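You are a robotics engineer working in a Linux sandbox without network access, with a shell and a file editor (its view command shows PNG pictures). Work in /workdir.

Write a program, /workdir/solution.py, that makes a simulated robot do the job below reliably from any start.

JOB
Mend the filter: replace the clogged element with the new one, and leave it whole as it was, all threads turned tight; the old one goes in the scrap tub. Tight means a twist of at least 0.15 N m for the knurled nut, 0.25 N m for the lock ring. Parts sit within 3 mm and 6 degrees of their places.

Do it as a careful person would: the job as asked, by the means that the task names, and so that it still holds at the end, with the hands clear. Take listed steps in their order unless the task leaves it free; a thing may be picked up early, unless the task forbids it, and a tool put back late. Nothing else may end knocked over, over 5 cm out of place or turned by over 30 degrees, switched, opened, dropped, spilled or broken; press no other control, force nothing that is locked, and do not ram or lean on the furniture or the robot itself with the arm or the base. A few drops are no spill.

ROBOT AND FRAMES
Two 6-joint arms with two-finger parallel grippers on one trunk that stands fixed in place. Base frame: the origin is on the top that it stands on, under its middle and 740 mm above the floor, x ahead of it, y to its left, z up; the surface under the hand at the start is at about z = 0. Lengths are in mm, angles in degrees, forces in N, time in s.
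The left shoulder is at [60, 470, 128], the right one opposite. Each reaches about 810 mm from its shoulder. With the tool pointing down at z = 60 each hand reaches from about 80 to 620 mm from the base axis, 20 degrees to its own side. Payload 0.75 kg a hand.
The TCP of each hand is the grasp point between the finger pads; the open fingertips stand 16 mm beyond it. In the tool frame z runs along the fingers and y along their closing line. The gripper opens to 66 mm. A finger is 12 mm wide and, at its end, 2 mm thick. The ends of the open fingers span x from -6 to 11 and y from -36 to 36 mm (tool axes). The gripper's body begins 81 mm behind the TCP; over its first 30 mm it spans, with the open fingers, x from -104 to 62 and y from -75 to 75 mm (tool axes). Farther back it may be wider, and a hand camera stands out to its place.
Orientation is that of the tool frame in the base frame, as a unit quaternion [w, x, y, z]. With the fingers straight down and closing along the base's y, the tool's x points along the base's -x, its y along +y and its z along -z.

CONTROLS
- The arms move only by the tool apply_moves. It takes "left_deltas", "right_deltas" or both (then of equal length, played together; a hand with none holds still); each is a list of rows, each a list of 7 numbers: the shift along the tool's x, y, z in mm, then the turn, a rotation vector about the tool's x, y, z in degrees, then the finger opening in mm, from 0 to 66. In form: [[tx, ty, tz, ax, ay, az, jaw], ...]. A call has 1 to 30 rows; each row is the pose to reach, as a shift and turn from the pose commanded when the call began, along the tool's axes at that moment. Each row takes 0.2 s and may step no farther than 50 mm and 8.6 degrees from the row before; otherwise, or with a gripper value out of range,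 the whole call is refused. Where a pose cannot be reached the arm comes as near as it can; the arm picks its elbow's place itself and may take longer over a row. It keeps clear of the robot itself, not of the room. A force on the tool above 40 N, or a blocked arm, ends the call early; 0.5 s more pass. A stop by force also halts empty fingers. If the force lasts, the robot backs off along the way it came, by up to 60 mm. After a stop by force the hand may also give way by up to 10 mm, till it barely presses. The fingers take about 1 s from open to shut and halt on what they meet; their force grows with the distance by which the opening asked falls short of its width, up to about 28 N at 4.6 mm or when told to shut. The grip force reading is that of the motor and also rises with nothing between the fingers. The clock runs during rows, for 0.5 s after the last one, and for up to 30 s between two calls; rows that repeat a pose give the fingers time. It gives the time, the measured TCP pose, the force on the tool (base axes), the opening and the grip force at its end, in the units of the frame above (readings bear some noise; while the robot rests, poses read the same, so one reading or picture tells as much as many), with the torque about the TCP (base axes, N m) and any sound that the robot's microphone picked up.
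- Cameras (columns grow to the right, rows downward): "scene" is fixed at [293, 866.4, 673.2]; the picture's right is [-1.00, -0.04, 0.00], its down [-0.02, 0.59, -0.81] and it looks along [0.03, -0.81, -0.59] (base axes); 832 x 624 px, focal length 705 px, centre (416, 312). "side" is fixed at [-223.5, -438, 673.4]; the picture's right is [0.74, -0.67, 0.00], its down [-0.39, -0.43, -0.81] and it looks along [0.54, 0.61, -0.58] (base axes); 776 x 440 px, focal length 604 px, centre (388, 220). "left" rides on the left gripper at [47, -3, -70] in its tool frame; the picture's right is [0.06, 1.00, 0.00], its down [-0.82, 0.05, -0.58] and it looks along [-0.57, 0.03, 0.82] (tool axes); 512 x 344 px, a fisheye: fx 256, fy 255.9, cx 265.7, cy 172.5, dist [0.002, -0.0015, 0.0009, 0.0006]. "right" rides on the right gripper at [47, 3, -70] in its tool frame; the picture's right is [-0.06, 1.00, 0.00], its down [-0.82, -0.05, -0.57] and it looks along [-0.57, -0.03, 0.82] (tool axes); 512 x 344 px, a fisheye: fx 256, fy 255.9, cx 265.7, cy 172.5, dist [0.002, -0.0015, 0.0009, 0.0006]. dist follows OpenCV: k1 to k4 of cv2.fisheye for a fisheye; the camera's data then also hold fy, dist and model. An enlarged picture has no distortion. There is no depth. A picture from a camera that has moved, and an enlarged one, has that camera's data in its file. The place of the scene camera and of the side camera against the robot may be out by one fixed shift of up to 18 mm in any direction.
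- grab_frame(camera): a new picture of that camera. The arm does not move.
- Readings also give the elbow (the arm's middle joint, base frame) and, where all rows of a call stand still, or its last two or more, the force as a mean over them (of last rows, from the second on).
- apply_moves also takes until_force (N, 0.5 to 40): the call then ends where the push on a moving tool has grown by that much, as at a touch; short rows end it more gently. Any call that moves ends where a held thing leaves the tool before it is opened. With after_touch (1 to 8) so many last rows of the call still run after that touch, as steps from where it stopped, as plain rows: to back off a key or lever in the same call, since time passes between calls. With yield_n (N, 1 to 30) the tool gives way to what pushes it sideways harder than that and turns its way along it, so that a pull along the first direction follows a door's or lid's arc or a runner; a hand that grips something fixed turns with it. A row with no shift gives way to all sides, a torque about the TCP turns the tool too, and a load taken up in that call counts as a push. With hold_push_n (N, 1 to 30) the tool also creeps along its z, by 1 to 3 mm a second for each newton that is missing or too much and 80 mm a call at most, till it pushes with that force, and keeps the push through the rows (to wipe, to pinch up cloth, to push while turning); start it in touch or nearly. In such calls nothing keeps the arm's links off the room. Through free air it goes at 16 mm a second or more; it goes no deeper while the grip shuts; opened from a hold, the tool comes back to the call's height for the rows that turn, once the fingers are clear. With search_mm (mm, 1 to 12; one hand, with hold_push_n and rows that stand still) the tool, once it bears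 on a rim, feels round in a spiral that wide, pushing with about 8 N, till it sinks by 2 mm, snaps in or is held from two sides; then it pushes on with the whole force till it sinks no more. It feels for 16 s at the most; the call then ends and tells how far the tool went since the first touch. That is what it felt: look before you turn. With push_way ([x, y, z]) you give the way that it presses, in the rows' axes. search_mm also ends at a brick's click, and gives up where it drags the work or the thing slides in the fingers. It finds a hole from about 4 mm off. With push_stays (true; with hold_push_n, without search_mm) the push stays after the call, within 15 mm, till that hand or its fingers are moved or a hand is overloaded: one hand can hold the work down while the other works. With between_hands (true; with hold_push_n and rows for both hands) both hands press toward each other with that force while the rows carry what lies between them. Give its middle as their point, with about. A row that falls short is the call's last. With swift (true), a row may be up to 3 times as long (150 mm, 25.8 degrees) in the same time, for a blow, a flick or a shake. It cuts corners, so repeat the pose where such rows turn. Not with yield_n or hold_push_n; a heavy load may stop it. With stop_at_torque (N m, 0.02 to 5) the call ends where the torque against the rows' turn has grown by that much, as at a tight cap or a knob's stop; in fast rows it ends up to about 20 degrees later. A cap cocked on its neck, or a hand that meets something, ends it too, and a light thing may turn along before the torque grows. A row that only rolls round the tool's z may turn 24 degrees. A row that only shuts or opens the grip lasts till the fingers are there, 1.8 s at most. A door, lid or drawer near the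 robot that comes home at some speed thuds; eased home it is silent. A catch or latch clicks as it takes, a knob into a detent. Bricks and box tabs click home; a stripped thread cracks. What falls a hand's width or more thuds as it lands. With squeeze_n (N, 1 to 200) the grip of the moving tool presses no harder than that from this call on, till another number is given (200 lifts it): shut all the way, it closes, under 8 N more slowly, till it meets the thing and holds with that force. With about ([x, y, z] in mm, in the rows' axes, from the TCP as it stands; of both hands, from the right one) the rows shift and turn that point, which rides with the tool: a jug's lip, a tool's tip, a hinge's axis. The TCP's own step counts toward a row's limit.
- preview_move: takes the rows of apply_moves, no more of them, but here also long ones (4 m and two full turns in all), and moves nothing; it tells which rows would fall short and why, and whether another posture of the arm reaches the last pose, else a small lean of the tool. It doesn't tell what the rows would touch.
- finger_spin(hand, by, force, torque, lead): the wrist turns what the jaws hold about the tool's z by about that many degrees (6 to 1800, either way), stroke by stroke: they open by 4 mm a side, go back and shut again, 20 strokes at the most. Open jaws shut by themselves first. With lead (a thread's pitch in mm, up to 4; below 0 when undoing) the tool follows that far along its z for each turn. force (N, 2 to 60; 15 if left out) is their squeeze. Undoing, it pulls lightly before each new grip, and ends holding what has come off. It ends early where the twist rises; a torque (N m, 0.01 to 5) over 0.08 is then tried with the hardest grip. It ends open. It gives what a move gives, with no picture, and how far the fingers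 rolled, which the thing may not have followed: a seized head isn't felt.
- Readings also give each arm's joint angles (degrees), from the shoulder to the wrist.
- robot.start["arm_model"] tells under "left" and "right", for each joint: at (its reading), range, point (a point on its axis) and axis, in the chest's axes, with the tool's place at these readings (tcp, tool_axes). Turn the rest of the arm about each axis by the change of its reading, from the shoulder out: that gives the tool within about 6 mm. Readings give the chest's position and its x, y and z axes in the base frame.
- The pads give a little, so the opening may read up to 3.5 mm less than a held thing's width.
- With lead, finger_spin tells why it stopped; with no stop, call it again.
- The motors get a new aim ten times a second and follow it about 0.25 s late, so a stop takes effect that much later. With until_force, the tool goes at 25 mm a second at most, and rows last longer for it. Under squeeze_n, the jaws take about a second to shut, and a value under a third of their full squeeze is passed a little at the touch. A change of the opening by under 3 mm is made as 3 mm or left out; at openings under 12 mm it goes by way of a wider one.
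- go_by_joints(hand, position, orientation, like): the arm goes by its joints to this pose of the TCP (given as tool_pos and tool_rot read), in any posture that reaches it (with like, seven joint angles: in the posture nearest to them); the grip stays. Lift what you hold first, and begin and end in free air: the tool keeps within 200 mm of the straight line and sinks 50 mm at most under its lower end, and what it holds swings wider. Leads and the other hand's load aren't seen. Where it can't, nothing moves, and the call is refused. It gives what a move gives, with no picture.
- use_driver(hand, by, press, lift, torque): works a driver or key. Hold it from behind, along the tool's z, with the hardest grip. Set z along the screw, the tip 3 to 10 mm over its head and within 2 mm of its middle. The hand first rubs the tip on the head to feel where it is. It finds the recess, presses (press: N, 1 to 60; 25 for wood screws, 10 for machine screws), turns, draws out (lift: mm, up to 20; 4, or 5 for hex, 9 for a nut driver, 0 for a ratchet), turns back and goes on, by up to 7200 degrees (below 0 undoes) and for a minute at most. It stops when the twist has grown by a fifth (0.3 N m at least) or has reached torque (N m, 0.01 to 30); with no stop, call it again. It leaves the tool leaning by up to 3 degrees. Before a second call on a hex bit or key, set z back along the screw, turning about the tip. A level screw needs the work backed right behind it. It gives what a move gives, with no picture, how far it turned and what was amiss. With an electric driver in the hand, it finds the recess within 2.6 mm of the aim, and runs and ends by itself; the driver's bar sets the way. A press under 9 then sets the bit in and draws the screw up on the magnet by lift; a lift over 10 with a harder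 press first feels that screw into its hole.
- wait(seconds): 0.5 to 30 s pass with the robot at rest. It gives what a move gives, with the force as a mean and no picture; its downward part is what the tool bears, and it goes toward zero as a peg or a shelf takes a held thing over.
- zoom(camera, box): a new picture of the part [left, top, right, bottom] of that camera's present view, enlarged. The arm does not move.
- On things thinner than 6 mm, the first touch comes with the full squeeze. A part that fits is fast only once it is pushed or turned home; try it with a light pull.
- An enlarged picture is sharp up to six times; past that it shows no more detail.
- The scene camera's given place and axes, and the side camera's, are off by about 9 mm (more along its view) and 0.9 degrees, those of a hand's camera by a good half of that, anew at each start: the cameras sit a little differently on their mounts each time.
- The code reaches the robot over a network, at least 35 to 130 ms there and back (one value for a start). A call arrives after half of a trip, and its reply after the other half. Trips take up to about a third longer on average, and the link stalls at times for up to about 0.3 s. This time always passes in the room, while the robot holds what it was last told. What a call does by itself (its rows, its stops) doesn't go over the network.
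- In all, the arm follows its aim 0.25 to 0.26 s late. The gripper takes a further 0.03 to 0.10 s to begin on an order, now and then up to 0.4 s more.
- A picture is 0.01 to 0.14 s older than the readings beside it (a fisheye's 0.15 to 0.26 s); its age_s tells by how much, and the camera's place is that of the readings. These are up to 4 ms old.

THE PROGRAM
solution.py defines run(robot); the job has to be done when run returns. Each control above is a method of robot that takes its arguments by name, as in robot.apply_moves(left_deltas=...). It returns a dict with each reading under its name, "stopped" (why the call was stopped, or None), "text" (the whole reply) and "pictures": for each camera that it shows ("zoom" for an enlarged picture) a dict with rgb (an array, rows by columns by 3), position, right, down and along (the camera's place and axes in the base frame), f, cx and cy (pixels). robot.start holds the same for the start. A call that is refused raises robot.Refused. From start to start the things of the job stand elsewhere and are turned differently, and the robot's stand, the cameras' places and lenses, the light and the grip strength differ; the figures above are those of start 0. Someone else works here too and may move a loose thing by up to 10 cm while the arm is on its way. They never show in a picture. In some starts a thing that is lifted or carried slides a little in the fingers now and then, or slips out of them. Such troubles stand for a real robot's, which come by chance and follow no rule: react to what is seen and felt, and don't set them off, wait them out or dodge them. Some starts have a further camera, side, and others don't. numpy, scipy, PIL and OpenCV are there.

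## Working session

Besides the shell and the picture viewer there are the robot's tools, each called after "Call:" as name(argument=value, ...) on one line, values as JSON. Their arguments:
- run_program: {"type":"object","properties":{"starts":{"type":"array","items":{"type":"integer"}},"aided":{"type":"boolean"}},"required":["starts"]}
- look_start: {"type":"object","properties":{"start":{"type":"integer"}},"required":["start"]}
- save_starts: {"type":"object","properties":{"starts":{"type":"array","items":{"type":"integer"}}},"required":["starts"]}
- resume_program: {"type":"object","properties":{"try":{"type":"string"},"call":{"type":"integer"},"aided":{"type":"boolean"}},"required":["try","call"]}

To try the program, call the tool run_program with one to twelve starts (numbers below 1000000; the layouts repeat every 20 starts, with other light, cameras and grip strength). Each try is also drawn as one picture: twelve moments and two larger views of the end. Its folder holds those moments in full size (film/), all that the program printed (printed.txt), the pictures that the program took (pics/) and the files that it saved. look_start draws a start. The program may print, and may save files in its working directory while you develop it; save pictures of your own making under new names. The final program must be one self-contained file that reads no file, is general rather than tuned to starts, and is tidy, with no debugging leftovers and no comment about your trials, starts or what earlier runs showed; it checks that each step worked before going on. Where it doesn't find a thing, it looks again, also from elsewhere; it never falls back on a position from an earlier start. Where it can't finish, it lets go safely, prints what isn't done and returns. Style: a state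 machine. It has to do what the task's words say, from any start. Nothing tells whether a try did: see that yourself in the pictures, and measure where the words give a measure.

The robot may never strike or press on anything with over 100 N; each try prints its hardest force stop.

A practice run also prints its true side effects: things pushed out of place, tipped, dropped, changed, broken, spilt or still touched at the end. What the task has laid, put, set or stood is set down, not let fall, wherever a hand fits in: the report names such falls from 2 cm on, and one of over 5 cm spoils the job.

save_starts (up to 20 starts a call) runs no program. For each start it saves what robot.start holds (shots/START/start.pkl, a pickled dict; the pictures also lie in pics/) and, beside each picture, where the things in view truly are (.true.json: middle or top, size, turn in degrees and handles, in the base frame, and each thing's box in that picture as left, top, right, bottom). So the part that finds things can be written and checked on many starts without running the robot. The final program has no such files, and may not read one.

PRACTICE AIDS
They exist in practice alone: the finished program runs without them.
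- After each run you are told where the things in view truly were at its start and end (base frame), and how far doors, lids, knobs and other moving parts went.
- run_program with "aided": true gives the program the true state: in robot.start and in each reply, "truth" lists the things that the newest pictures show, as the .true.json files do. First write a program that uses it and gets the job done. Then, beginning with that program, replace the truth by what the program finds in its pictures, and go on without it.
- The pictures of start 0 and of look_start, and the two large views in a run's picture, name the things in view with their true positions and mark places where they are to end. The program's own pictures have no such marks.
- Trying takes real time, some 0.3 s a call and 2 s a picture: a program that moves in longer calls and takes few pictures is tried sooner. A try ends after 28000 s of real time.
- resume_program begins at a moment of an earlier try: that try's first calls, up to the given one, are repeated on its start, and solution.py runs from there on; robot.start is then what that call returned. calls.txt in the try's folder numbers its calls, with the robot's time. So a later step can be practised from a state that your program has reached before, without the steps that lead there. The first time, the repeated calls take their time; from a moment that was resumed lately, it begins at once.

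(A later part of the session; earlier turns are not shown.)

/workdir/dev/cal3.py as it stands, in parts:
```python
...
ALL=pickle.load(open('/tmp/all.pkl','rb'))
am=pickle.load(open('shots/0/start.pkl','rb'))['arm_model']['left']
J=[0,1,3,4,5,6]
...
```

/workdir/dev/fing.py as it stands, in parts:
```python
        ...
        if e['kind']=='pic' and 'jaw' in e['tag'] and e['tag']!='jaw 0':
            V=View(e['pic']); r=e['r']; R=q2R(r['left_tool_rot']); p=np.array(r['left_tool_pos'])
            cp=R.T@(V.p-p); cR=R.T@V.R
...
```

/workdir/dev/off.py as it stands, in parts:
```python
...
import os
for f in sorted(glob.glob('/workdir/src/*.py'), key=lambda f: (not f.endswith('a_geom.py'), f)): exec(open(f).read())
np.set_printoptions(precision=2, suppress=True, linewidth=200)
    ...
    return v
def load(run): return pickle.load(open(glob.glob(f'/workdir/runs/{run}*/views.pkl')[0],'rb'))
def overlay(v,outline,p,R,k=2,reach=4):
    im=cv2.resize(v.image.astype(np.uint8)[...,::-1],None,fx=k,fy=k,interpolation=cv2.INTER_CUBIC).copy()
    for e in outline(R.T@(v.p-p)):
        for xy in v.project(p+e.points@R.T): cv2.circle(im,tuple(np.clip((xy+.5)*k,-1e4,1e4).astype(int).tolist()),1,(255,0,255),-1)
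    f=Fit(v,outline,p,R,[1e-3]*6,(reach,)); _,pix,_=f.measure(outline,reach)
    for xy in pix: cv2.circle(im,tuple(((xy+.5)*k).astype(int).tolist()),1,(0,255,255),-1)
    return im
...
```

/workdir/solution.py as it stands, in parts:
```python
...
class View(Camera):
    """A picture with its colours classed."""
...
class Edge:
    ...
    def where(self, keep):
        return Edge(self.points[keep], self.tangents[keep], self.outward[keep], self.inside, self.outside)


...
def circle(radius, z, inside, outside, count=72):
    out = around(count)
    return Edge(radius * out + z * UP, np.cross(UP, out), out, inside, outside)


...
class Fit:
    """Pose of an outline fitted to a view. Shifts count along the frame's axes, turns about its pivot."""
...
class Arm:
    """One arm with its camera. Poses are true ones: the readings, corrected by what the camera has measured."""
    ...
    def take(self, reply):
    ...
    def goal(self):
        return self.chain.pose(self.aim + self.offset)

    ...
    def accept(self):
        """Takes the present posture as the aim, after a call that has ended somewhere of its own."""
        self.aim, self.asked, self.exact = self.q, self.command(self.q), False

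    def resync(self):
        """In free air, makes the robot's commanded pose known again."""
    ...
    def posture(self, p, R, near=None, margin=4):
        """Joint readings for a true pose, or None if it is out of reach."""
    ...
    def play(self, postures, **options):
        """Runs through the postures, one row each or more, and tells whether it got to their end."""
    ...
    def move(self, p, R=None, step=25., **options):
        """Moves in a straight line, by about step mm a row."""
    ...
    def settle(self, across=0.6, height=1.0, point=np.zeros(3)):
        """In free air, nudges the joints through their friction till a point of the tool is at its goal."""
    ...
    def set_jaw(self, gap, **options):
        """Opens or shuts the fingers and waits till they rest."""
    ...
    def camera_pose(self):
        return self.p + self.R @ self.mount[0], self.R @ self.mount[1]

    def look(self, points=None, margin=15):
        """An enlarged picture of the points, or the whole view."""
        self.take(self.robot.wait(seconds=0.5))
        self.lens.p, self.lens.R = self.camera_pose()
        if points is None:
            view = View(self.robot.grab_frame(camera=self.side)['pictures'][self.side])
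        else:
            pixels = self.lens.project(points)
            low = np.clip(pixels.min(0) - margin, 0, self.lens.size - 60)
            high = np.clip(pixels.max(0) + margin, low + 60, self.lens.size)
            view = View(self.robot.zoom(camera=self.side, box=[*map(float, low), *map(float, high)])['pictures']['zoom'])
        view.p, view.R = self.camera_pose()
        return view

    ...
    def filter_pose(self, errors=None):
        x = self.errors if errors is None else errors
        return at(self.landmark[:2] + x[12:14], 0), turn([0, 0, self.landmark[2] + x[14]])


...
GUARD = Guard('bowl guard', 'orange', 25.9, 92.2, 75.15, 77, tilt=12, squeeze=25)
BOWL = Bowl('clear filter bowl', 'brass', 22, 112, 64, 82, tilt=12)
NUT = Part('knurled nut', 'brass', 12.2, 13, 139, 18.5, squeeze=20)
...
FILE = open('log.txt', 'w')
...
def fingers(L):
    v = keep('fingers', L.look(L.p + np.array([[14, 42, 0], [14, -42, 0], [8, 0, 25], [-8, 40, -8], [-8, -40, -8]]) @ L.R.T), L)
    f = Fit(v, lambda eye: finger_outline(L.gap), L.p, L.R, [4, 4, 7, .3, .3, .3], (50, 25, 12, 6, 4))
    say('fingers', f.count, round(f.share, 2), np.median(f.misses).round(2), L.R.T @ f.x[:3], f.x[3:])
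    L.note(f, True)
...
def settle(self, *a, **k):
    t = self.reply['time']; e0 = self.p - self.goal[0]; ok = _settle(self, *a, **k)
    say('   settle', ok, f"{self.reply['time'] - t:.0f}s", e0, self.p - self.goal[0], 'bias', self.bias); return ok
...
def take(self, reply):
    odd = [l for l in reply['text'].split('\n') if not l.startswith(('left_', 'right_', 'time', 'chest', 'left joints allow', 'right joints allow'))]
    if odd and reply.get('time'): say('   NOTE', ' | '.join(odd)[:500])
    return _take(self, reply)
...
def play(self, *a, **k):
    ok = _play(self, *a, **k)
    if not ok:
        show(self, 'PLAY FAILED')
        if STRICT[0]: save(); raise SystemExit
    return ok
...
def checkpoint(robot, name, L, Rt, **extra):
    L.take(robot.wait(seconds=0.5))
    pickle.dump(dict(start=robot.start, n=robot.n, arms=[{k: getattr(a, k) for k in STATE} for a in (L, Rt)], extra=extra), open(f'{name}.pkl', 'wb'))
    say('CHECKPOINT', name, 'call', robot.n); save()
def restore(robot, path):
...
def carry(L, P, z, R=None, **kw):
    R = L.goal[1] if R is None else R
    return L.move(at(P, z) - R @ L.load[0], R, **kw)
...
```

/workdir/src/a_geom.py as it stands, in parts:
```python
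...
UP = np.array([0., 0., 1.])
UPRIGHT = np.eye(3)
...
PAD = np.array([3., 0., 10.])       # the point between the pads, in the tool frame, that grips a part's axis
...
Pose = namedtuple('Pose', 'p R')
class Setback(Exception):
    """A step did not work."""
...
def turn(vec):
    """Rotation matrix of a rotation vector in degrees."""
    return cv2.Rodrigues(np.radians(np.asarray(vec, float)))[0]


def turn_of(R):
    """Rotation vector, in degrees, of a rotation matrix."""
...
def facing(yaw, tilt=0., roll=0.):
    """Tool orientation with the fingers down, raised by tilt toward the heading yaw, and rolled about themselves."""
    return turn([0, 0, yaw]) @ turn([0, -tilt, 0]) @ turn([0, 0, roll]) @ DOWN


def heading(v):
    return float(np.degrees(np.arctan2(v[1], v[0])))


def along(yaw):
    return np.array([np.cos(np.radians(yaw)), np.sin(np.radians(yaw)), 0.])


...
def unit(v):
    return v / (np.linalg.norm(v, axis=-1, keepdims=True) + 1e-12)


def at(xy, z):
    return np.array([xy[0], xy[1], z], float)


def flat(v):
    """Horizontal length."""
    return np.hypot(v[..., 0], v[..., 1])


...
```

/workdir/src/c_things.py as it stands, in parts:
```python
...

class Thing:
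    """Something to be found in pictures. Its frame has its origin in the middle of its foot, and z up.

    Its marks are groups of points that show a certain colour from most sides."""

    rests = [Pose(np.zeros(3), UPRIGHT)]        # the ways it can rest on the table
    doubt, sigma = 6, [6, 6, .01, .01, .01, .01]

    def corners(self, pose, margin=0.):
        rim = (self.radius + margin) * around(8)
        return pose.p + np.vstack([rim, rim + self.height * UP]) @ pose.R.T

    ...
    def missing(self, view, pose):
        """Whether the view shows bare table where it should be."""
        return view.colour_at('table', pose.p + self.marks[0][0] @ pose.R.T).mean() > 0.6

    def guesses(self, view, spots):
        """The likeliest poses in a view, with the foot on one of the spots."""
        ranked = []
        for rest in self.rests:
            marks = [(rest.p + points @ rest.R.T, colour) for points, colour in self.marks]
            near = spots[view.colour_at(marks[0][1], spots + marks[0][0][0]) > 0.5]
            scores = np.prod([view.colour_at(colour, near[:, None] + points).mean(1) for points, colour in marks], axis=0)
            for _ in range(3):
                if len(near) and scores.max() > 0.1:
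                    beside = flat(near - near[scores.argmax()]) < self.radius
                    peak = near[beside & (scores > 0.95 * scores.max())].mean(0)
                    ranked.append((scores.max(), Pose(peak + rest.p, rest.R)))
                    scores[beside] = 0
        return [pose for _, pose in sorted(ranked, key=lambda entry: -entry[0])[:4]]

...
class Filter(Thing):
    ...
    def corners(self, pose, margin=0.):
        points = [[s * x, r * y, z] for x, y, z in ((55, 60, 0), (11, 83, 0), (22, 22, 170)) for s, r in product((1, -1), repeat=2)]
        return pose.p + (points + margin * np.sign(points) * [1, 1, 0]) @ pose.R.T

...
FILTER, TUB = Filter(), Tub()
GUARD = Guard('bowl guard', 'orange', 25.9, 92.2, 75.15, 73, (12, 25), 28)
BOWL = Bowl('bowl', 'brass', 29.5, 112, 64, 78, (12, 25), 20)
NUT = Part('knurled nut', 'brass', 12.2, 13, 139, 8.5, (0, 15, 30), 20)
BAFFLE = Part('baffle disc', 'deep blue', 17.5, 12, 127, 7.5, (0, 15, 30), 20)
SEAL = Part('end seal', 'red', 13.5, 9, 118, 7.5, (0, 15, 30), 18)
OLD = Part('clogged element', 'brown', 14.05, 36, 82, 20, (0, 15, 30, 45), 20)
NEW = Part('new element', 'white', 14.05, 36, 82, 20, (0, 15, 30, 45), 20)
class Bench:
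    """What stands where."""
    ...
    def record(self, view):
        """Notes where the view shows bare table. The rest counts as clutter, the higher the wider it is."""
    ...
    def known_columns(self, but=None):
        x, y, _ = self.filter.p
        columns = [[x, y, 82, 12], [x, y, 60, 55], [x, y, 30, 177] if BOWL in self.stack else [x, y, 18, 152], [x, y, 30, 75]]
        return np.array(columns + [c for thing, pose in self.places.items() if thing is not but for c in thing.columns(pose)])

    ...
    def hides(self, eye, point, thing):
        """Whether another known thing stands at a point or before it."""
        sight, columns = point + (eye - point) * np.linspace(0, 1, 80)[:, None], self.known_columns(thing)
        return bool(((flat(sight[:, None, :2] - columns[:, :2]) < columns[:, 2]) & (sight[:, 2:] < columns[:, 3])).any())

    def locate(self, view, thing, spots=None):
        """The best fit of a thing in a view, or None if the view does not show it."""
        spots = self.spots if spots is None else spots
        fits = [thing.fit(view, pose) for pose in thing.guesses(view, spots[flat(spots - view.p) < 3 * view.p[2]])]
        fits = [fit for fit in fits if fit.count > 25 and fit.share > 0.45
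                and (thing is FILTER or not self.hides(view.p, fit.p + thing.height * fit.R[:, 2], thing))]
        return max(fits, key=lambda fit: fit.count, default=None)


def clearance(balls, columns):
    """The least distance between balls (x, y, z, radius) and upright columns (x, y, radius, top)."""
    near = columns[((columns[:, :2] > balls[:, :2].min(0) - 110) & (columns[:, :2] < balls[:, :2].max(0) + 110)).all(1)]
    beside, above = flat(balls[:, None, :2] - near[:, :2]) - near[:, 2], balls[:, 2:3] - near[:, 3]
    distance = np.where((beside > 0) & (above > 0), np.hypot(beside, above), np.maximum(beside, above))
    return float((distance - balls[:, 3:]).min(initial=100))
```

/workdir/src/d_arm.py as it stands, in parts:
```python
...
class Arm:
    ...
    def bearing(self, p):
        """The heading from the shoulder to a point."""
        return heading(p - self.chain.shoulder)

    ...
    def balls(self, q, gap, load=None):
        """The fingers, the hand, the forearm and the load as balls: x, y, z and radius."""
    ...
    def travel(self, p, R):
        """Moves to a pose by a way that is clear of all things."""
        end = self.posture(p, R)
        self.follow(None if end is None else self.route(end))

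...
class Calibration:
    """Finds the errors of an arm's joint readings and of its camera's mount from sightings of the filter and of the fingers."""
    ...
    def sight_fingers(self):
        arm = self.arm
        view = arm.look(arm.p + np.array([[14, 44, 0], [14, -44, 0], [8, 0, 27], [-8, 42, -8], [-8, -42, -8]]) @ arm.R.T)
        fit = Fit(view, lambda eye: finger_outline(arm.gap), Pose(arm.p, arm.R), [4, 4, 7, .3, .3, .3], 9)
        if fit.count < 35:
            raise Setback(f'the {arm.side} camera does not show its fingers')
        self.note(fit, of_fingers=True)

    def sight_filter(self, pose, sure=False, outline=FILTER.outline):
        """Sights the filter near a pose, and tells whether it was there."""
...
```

```bash
cd /workdir && python3 - <<'E'
s=open('src/c_things.py').read()
s=s.replace('''    def guesses(self, view, spots):
        """The likeliest poses in a view, with the foot on one of the spots."""
        ranked = []
        for rest in self.rests:''','''    def guesses(self, view, spots, rests):
        """The likeliest poses in a view, on one of the spots."""
        ranked = []
        for rest in rests:''')
s=s.replace('''    def locate(self, view, thing, spots=None):
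        """The best fit of a thing in a view, or None if the view does not show it."""
        spots = self.spots if spots is None else spots
        fits = [thing.fit(view, pose) for pose in thing.guesses(view, spots[flat(spots - view.p) < 3 * view.p[2]])]
''','''    def locate(self, view, thing, near=None, within=0.):
        """The best fit of a thing in a view, anywhere or near a pose; None if the view does not show it."""
        if near is None:
            guesses = thing.guesses(view, self.spots[flat(self.spots - view.p) < 3 * view.p[2]], thing.rests)
        else:
            guesses = thing.guesses(view, near.p + within * DISC, [Pose(np.zeros(3), near.R)])
        fits = [thing.fit(view, pose) for pose in guesses]
''')
s=s.replace('''class Thing:
''','''DISC = np.array([[x, y, 0] for x, y in product(np.linspace(-1, 1, 41), repeat=2) if x * x + y * y <= 1])


class Thing:
''',1)
open('src/c_things.py','w').write(s)
E
cat > src/e_hands.py <<'E'


# ---------------------------------------------------------------- handling

def grip_point(part, foot, R):
    """Where the TCP is when the tool, turned by R, grips an upright part."""
    return foot + (part.hold + 3.5 * flat(R[:, 2])) * UP - R @ PAD


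def standoff(part):
    """How far back along its fingers the hand stands to look at a part."""
    return part.height - part.hold + 38


class Hands:
    """Finding, gripping, carrying and setting down."""

    STATIONS = ((-40, 290), (15, 270), (-68, 380), (-35, 380))      # bearings and distances from the left shoulder

    def __init__(self, robot):
        self.robot, self.bench = robot, Bench()
        self.left, self.right = self.arms = [Arm(robot, side, self.bench) for side in ('left', 'right')]

    # -- looking

    @staticmethod
    def station(arm, bearing, distance, z=280., roll=0.):
        """A pose over the table, given for the left arm and mirrored for the right."""
        bearing *= 1 if arm.side == 'left' else -1
        return Pose(at(arm.chain.shoulder + distance * along(bearing), z), facing(bearing, 0, roll))

    def rest_pose(self, arm):
        return self.station(arm, -15, 240, 310)

    def use(self, arm):
        """Gets the other arm out of the way of this one."""
        for other in self.arms:
            if other is not arm and np.linalg.norm(other.goal.p - self.rest_pose(other).p) > 30:
                other.travel(*self.rest_pose(other))
        return arm

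    def review(self, arm):
        """Takes a wide picture, follows the things that have been moved, and tells whether there were any."""
        view, moved = arm.look(), False
        for thing, pose in list(self.bench.places.items()):
            if thing.missing(view, pose) and not self.bench.hides(view.p, pose.p, thing):
                moved = True
                del self.bench.places[thing]
                self.spot(view, thing)
        self.bench.record(view)
        return moved

    def spot(self, view, thing):
        fit = self.bench.locate(view, thing)
        if fit:
            self.bench.places[thing] = Pose(fit.p, fit.R)
        return fit is not None

    def seek(self, thing, last=None):
        """Looks for a thing from more and more places, beginning with those near its last one."""
        stops = [(arm, self.station(arm, *station)) for arm in self.arms for station in self.STATIONS if not arm.load]
        if last is not None:
            stops.sort(key=lambda stop: flat(stop[1].p - last))
        for (arm, (p, R)), roll in product(stops, (0, 115, -115)):
            self.use(arm).travel(p, turn([0, 0, roll]) @ R)
            if self.spot(arm.look(), thing):
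                return
        raise Setback(f'the {thing.name} is not to be found')

    def place_of(self, thing):
        if thing not in self.bench.places:
            self.seek(thing)
        return self.bench.places[thing]

    def confirm(self, arm, thing):
        """Measures a thing's place from close by, and tells whether it is about where it was thought to be."""
        before = self.bench.places[thing]
        fit = self.bench.locate(arm.look(thing.corners(before, 18)), thing, before, 25)
        if fit:
            self.bench.places[thing] = Pose(fit.p, fit.R)
            return flat(fit.p - before.p) < 8
        del self.bench.places[thing]
        if not self.spot(arm.look(), thing):
            self.seek(thing, before.p)
        return False

    def check_grip(self, arm):
        """Measures how the held part lies in the fingers, and tells whether it has slid."""
        part, foot, tilt = arm.load
        lie = facing(0, tilt).T
        view = arm.look(part.corners(Pose(arm.foot, arm.R @ lie), 10))

        def fitted(lean):
            return Fit(view, part.free_outline, Pose(arm.foot, arm.R @ lie), [8, .5, 8, .5, lean, .01], 9, arm.R, part.hold)

        fit = fitted(10)
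        if part.height < part.width and abs(fit.x[4]) < 4:
            fit = fitted(0.1)
        if arm.gap < part.width - 7 or fit.share < 0.4:
            raise Setback(f'the {part.name} is not in the hand')
        axis = arm.R.T @ fit.R[:, 2]
        arm.load = Load(part, arm.R.T @ (fit.p - arm.p), float(np.degrees(np.arctan2(-axis[0], -axis[2]))))
        return np.linalg.norm(arm.load.foot - foot) > 2 or abs(arm.load.tilt - tilt) > 1.5

    # -- planning

    def plan_grip(self, arm, part, foot, tilt):
        """The best tool orientation of this tilt for a part at a place, and its merit: mostly the room round the hand."""
        columns, best = self.bench.columns(but=part), (-np.inf, None)
        for swing in (0, 15, -15, 30, -30, 50, -50, 70, -70, 90, -90, 120, -120):
            if best[0] >= 20 - 0.05 * abs(swing):
                break
            R = facing(arm.bearing(foot) + swing, tilt)
            p = grip_point(part, foot, R)
            postures = [arm.posture(p + shift, R) for shift in (0, -standoff(part) * R[:, 2], 30 * UP)]
            if all(q is not None for q in postures):
                room = min(20, *(clearance(arm.balls(q, part.width + 16), columns) for q in postures))
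                best = max(best, (room - 0.05 * abs(swing), R), key=lambda entry: entry[0])
        return best

    def plan_carry(self, arm, part, feet):
        """The best tilt for gripping a part at all of some places, and its merit."""
        best = (-np.inf, None)
        for tilt in part.tilts:
            if best[0] < 20 - 0.15 * tilt:
                merit = min(self.plan_grip(arm, part, foot, tilt)[0] for foot in feet) - 0.15 * tilt
                best = max(best, (merit, tilt), key=lambda entry: entry[0])
        return best

    def free_spots(self, part, wish, usable):
        """Spots that leave room round a part, the best first: those near the wished one."""
        spots, columns = self.bench.cells.reshape(-1, 3), self.bench.columns(but=part)
        spots = spots[usable(spots)]
        wanted = np.where(columns[:, 3] > 80, 125, 110 if part.height > 80 else 55)
        lack = (wanted + columns[:, 2] - flat(spots[:, None, :2] - columns[:, :2])).max(1)
        return spots[np.argsort(8 * np.maximum(lack, 0) + flat(spots - wish))]

    def parking_spot(self, part):
        """Small parts stand between the filter and the left shoulder, tall ones well to the side."""
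        shoulder, centre = self.left.chain.shoulder, self.bench.filter.p
        wish = shoulder + 260 * along(15) if part.height > 80 else centre + 190 * unit(at(shoulder - centre, 0))
        return self.free_spots(part, wish, lambda spots: np.abs(flat(spots - shoulder) - 320) < 100)[0]

    # -- moving things

    def grip(self, arm, part, foot, tilt):
        """Shuts the fingers on a part that stands between them."""
        arm.set_jaw(0, squeeze_n=part.squeeze)
        if not -5 < arm.gap - part.width < 2:
            raise Setback(f'the fingers have missed the {part.name}')
        arm.load = Load(part, arm.R.T @ (foot - arm.p), tilt)

    def release(self, arm):
        """Lets the arm relax where it is, and opens the fingers."""
        part, arm.load, arm.aim = arm.load.part, None, arm.q
        arm.play([arm.aim])
        arm.set_jaw(part.width + 16)

    def pick(self, arm, part, tilt):
        """Lifts a part off the table. Tells False, with nothing done, if it turns out to stand elsewhere."""
        R = self.plan_grip(arm, part, self.bench.places[part].p, tilt)[1]
        self.use(arm).set_jaw(part.width + 16)
        arm.travel(grip_point(part, self.bench.places[part].p, R) - standoff(part) * R[:, 2], R)
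        if not self.confirm(arm, part):
            return False
        foot = self.bench.places[part].p
        arm.move(grip_point(part, foot, R) - 10 * R[:, 2], step=8)
        arm.settle(1, 2)
        arm.move(grip_point(part, foot, R), step=2.5)
        arm.settle(1, 1)
        self.grip(arm, part, foot, tilt)
        del self.bench.places[part]
        arm.carry(foot + 25 * UP, step=6)
        self.check_grip(arm)
        return True

    def fetch(self, part):
        """Has the left hand take up a part from the table."""
        for _ in range(6):
            merit, tilt = self.plan_carry(self.left, part, [self.place_of(part).p])
            if merit < -8:
                self.hand_over(part)
            elif self.pick(self.left, part, tilt):
                return
        raise Setback(f'the {part.name} could not be taken up')

    def hold_over(self, arm, spot, height):
        """Brings the held part upright to a height over a spot on the table."""
        part, foot, tilt = arm.load
        R = self.plan_grip(arm, part, spot, tilt)[1]
        if R is None:
            raise Setback(f'the {arm.side} arm cannot set the {part.name} down there')
        self.use(arm).travel(spot + height * UP - R @ foot, R)

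    def set_down(self, arm, spot):
        """Lowers the held part onto a spot right under it, lets go and draws back."""
        part = arm.load.part
        if self.check_grip(arm):
            R = facing(heading(-arm.goal.R[:, 0]), arm.load.tilt)
            arm.move(at(spot, arm.foot[2]) - R @ arm.load.foot, R, step=8)
        arm.carry(spot + 4 * UP, step=6)
        arm.carry(spot - 4 * UP, step=2)
        if arm.foot[2] > spot[2] + 4:
            arm.carry(spot - 9 * UP, step=2)
        if arm.foot[2] > spot[2] + 5:
            raise Setback(f'the {part.name} does not come down on the table')
        self.bench.places[part] = Pose(at(arm.foot, spot[2]), UPRIGHT)
        self.release(arm)
        arm.move(arm.p - standoff(part) * arm.R[:, 2], step=8)

    def park(self, arm, choose):
        """Stands the held part on the spot that choose gives."""
        part = arm.load.part
        for _ in range(3):
            spot = choose(part)
            self.hold_over(arm, spot, 25)
            if not self.review(arm):
                break
        self.set_down(arm, spot)
        self.confirm(arm, part)

    def handover_spot(self, part, giver, tilt):
        """A spot where one arm can stand a part for the other, and its merit."""
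        taker = self.arms[giver is self.left]
        shoulders = [arm.chain.shoulder for arm in self.arms]
        spots = self.free_spots(part, np.mean(shoulders, 0) + [150, 0, 0], lambda s: np.all([flat(s - p) < 600 for p in shoulders], 0))
        merits = [min(self.plan_grip(giver, part, spot, tilt)[0], self.plan_carry(taker, part, [spot])[0]) for spot in spots[:24:3]]
        return spots[:24:3][np.argmax(np.minimum(merits, 12))]

    def hand_over(self, part):
        """Has the right hand bring a part into the left one's reach."""
        merit, tilt = self.plan_carry(self.right, part, [self.bench.places[part].p])
        if merit < -8:
            raise Setback(f'no hand has room to grip the {part.name}')
        if self.pick(self.right, part, tilt):
            self.park(self.right, lambda held: self.handover_spot(held, self.right, tilt))
E
cat > src/f_job.py <<'E'


# ---------------------------------------------------------------- the job

class Job(Hands):
    """The state machine. Each state does one step, checks it, and returns the name of the next."""

    def __init__(self, robot):
        super().__init__(robot)
        self.stud_seen = []

    @property
    def centre(self):
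        return self.bench.filter.p

    @property
    def yaw(self):
        """The left arm's heading at the filter."""
        return self.left.bearing(self.centre)

    @property
    def stud(self):
        """The stud's place, as measured on the parts that came off it."""
        return at(np.mean(self.stud_seen + [self.centre], axis=0), 0)

    @property
    def top(self):
        """The height of the filter as it stands."""
        return 176 if BOWL in self.bench.stack else 152

    # -- survey

    def find_filter(self):
        """A rough pose of the filter, from the fixed cameras or from the left hand's."""
        def pictures():
            yield self.robot.start['pictures'].values()
            for station, roll in product(self.STATIONS, (0, 115, -115)):
                self.left.move(*self.station(self.left, *station, 310, roll))
                yield [self.robot.grab_frame(camera=camera)['pictures'][camera] for camera in ('left', 'scene')]

        for batch in pictures():
            fits = [fit for fit in (self.bench.locate(View(picture), FILTER) for picture in batch) if fit and fit.count > 90]
            if fits:
                best = max(fits, key=lambda fit: fit.count)
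                return Pose(at(np.median([fit.p for fit in fits], axis=0), 0), turn([0, 0, heading(best.R[:, 0])]))
        raise Setback('the filter is not to be found')

    def calibrate(self, arm, calibration, poses, stations):
        """Sights the filter from the poses and the fingers from a station. Returns the wide pictures taken on the way."""
        views = []
        for pose in poses:
            arm.move(*pose(calibration.filter_pose().p))
            views.append((arm.look(), arm.q))
            fit = self.bench.locate(views[-1][0], FILTER, calibration.filter_pose(), 90)
            if fit:
                calibration.sight_filter(Pose(fit.p, fit.R))
        if len(calibration.sightings) < 2:
            raise Setback(f'the {arm.side} camera does not show the filter')
        for station, roll in zip(np.repeat(stations, 3, axis=0), (-115, 0, 115, 115, 0, -115)):
            arm.move(*self.station(arm, *station, roll=roll))
            views.append((arm.look(), arm.q))
        arm.move(*self.station(arm, *stations[-1]))
        calibration.sight_fingers()
        return views

    def survey(self):
        left, right = self.arms
        for arm in self.arms:
            arm.resync()
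        right.move(*self.rest_pose(right))

        def above(back, z, tilt, roll=0):
            return lambda p: Pose(at(p - back * along(left.bearing(p)), z), facing(left.bearing(p), tilt, roll))

        def aslant(roll):
            p = self.station(right, -right.bearing(self.centre), 380).p
            slope = np.degrees(np.arctan2(flat(self.centre - p), p[2] - 60))
            return lambda _: Pose(p, facing(right.bearing(p), slope, roll) @ turn([0, 12, 0]))

        calibration = Calibration(left, self.find_filter(), 30)
        views = {left: self.calibrate(left, calibration, [above(40, 280, 8), above(0, 245, 4, 110), above(0, 245, 4, -110)], self.STATIONS[1::-1])}
        for pose, outline in ((above(110, 230, 0), FILTER.outline), (above(75, 100, 45), FILTER.plate), (above(110, 230, 0), None),
                              (above(0, 230, 0), FILTER.outline)):
            left.move(*pose(calibration.filter_pose().p))
            if outline and not calibration.sight_filter(calibration.filter_pose(), True, outline):
                raise Setback('the filter is not where the first sightings put it')
        self.bench.filter = calibration.filter_pose()
        left.move(*self.rest_pose(left))
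        views[right] = self.calibrate(right, Calibration(right, self.bench.filter, 3), map(aslant, (0, 60, -60)), self.STATIONS[2:])
        right.move(*self.rest_pose(right))

        for arm in self.arms:
            for view, q in views[arm]:
                view.p, view.R = arm.camera_pose(q)
        views = [view for arm in self.arms for view, _ in views[arm]]
        for thing in (TUB, NEW):
            fits = [fit for fit in (self.bench.locate(view, thing) for view in views) if fit]
            if fits:
                best = max(fits, key=lambda fit: fit.share / np.linalg.norm(fit.p - fit.view.p) ** 0.5)
                self.bench.places[thing] = Pose(best.p, best.R)
        for view in views:
            self.bench.record(view)
        return 'take_off'
E
cat > dev/hooks.py <<'E'

# ======== development hooks
import pickle, time, sys, traceback, warnings
warnings.filterwarnings('ignore')
np.set_printoptions(precision=2, suppress=True, linewidth=220)
LOG = []; FILE = open('log.txt', 'w'); NOW = [0.]; TRUTH = {}; KEEP = [True]
def say(*a): print(f'{NOW[0]:5.0f}', *a, file=FILE, flush=True)
THINGS = [FILTER, TUB, GUARD, BOWL, NUT, BAFFLE, SEAL, OLD, NEW]
TNAME = {'bowl': 'clear filter bowl'}
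class Proxy:
    def __init__(s, robot, start=None, n=0):
        s._r, s.start, s.n, s.Refused = robot, start or robot.start, n, robot.Refused
    def __getattr__(s, name):
        def f(*a, **k):
            s.n += 1; r = getattr(s._r, name)(*a, **k); s.last = r if 'left_tool_pos' in r else s.__dict__.get('last')
            NOW[0] = r.get('time') or NOW[0]
            for t in r.get('truth') or []:
                if 'centre' in t: TRUTH[t['name']] = dict(t, time=NOW[0])
            if name not in ('zoom', 'grab_frame'):
                odd = [l for l in r['text'].split('\n') if not l.startswith(('left_', 'right_', 'time', 'chest', 'left joints allow', 'right joints allow'))]
                if odd: say('   NOTE', s.n, ' | '.join(odd)[:400])
            return r
        return f
def tr(name):
    t = TRUTH.get(TNAME.get(name, name))
    return '' if t is None else f"[truth {t['centre'][:2]} z{t['foot_top_z'][0]} yaw {t['yaw']} tilt {t['tilt']} age {NOW[0] - t['time']:.0f}]"
def tshow(job, *names, cam='left'):
    job.robot.grab_frame(camera=cam); say('    ', *[n + tr(n) for n in names])
def show(a, tag=''):
    r = a.robot.last; p, R = a.goal
    say(f"  {tag:12s} p={a.p} dp={a.p-p} dR={turn_of(a.R@R.T)} q6={a.q[5]:.1f} F={np.array(r[a.side+'_ft_force'])} M={a.moment} gap={a.gap}", f'foot={a.foot}' if a.load else '')
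def hook(cls, name, before=None, after=None):
    f = getattr(cls, name)
    def g(self, *a, **k):
        if before: before(self, *a, **k)
        r = f(self, *a, **k)
        if after: after(self, r, *a, **k)
        return r
    setattr(cls, name, g)
def keep(arm, view, *a, **k):
    view.id = len(LOG)
    LOG.append(dict(tag=f'{len(LOG)} {NOW[0]:.0f}s {sys._getframe(2).f_code.co_name}', png=cv2.imencode('.png', view.image.astype(np.uint8))[1], f=view.f, centre=view.centre, p=view.p, R=view.R, fisheye=view.fisheye, tp=arm.p, tR=arm.R, gap=arm.gap, load=arm.load and (arm.load.part.name, arm.load.foot, arm.load.tilt)))
hook(Arm, 'look', after=keep)
def save(): pickle.dump(LOG, open('views.pkl', 'wb'))
def fs(f): return 'None' if f is None else f"v{getattr(f.view, 'id', '-')} p={f.p} n={f.count} share={f.share:.2f} miss={np.median(f.misses):.2f} x={f.x}"
hook(Calibration, 'note', after=lambda s, r, f, **k: say('  note', s.arm.side, fs(f)) or (k and say('  errors', s.errors)))
hook(Bench, 'locate', after=lambda s, r, v, t, *a: t is FILTER or r is None and not a or say('  locate', t.name, fs(r), tr(t.name)))
hook(Hands, 'check_grip', after=lambda s, r, a: say('  grip', a.load.part.name, f'v{len(LOG) - 1}', 'slid' if r else '', a.load.foot, f'tilt {a.load.tilt:.1f} gap {a.gap} foot', a.foot, tr(a.load.part.name)))
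hook(Hands, 'release', before=lambda s, a: show(a, 'release'))
hook(Hands, 'grip', after=lambda s, r, a, *x: show(a, 'gripped'))
hook(Hands, 'seek', before=lambda s, t, *a: say('  SEEK', t.name))
hook(Hands, 'review', after=lambda s, r, a: r and say('  REVIEW moved', {t.name: p.p for t, p in s.bench.places.items()}))
hook(Hands, 'plan_carry', after=lambda s, r, a, p, f: say('  plan', a.side, p.name, np.array(f).ravel(), f'{r[0]:.1f}', r[1]))
def settled(s, r, *a, **k):
    if NOW[0] - s.t0 > 6: say('   slow settle', f'{NOW[0] - s.t0:.0f}s', s.p - s.goal.p, 'bias', s.bias)
hook(Arm, 'settle', before=lambda s, *a, **k: setattr(s, 't0', NOW[0]), after=settled)
def pack(o):
    if any(o is t for t in THINGS): return ('@thing', THINGS.index(o))
    if isinstance(o, (Pose, Load)): return ('@' + type(o).__name__, [pack(x) for x in o])
    if isinstance(o, Counter): return ('@Counter', dict(o))
    if isinstance(o, dict): return ('@dict', [(pack(k), pack(v)) for k, v in o.items()])
    if isinstance(o, list): return [pack(x) for x in o]
    return o
def unpack(o):
    if isinstance(o, list): return [unpack(x) for x in o]
    if isinstance(o, tuple) and o and isinstance(o[0], str) and o[0][0] == '@':
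        k, v = o
        return THINGS[v] if k == '@thing' else Counter(v) if k == '@Counter' else {unpack(a): unpack(b) for a, b in v} if k == '@dict' else globals()[k[1:]](*unpack(v))
    return o
def state_of(o, skip): return pack({k: v for k, v in o.__dict__.items() if k not in skip})
def checkpoint(job, name):
    start = {k: v for k, v in job.robot.start.items()}
    start['pictures'] = {k: v for k, v in start['pictures'].items() if k in ('left', 'right')}
    if not hasattr(job, '_saved'): pickle.dump(start, open('start.pkl', 'wb')); job._saved = 1
    job.left.take(job.robot.wait(seconds=0.5))
    pickle.dump(dict(n=job.robot.n, state=name, job=state_of(job, ('robot', 'bench', 'left', 'right', 'arms', '_saved')), bench=state_of(job.bench, ('cells', 'spots')),
                     arms=[state_of(a, ('robot', 'bench', 'chain', 'lens')) for a in job.arms]), open(f'cp{job.robot.n}.pkl', 'wb'))
    say('CHECKPOINT', name, 'call', job.robot.n, [p.name for p in job.bench.stack][-1:])
def restore(robot, run, n):
    d = pickle.load(open(f'/workdir/runs/{run}/cp{n}.pkl', 'rb')); now = robot.start
    job = Job(Proxy(robot, pickle.load(open(f'/workdir/runs/{run}/start.pkl', 'rb')), n)); job.robot.last = now
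    job.__dict__.update(unpack(d['job'])); job.bench.__dict__.update(unpack(d['bench']))
    for a, s in zip(job.arms, d['arms']):
        a.__dict__.update(unpack(s)); q = a.q; a.take(now); say('restore', a.side, a.q - q)
        if np.abs(a.q - q).max() > 0.8: a.accept(); a.resync()
    return job, d['state']
def map_png(job):
    b = job.bench; im = np.full((900, 1400, 3), 255, np.uint8); P = lambda x, y: (int(800 - y), int(800 - x))
    for x, y, r, h in b.columns(): cv2.circle(im, P(x, y), int(r), (int(230 - h * .8),) * 3, -1)
    for x, y, r, h in b.known_columns(): cv2.circle(im, P(x, y), int(r), (0, 0, 255), 2)
    cv2.imwrite('map.png', im)
E
cat > dev/mk.sh <<'E'
#!/bin/bash
cd /workdir; cat src/*.py dev/hooks.py dev/$1.py > solution.py; python3 -m py_compile solution.py
E
cat > dev/s1.py <<'E'
def run(robot):
    job = Job(Proxy(robot))
    try:
        job.survey()
        say('filter', job.centre, tr('lock ring'))
        for t, p in job.bench.places.items(): say('RESULT', t.name, p.p, round(heading(p.R[:, 0])), tr(t.name))
        map_png(job); checkpoint(job, 'take_off')
        for a in job.arms:
            job.plan_carry(a, NEW, [job.bench.places[NEW].p]); job.plan_carry(a, OLD, [job.bench.places[TUB].p + 4 * UP])
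    except Exception: say(traceback.format_exc())
    finally: save()
E
python3 - <<'E'
s=open('/workdir/dev/off.py').read()
s=s.replace("sorted(glob.glob('/workdir/src/*.py'), key=lambda f: (not f.endswith('a_geom.py'), f))","sorted(glob.glob('/workdir/src/*.py'))")
s=s.replace("def load(run): return pickle.load(open(glob.glob(f'/workdir/runs/{run}*/views.pkl')[0],'rb'))","""def load(run):
    L=pickle.load(open(glob.glob(f'/workdir/runs/{run}*/views.pkl' if '_' not in run else f'/workdir/runs/{run}/views.pkl')[0],'rb'))
    for e in L:
        if 'png' in e: e['rgb']=cv2.imdecode(e.pop('png'),1)
    return L
def label(e): return cv2.putText(e['rgb'][...,::-1].copy(),e['tag'],(5,20),0,.7,(255,255,255),2)""")
s=s.replace("f=Fit(v,outline,p,R,[1e-3]*6,(reach,))","f=Fit(v,outline,Pose(p,R),[1e-3]*6,0)")
open('/workdir/dev/off.py','w').write(s)
E
dev/mk.sh s1
```

```text
(no output)
```

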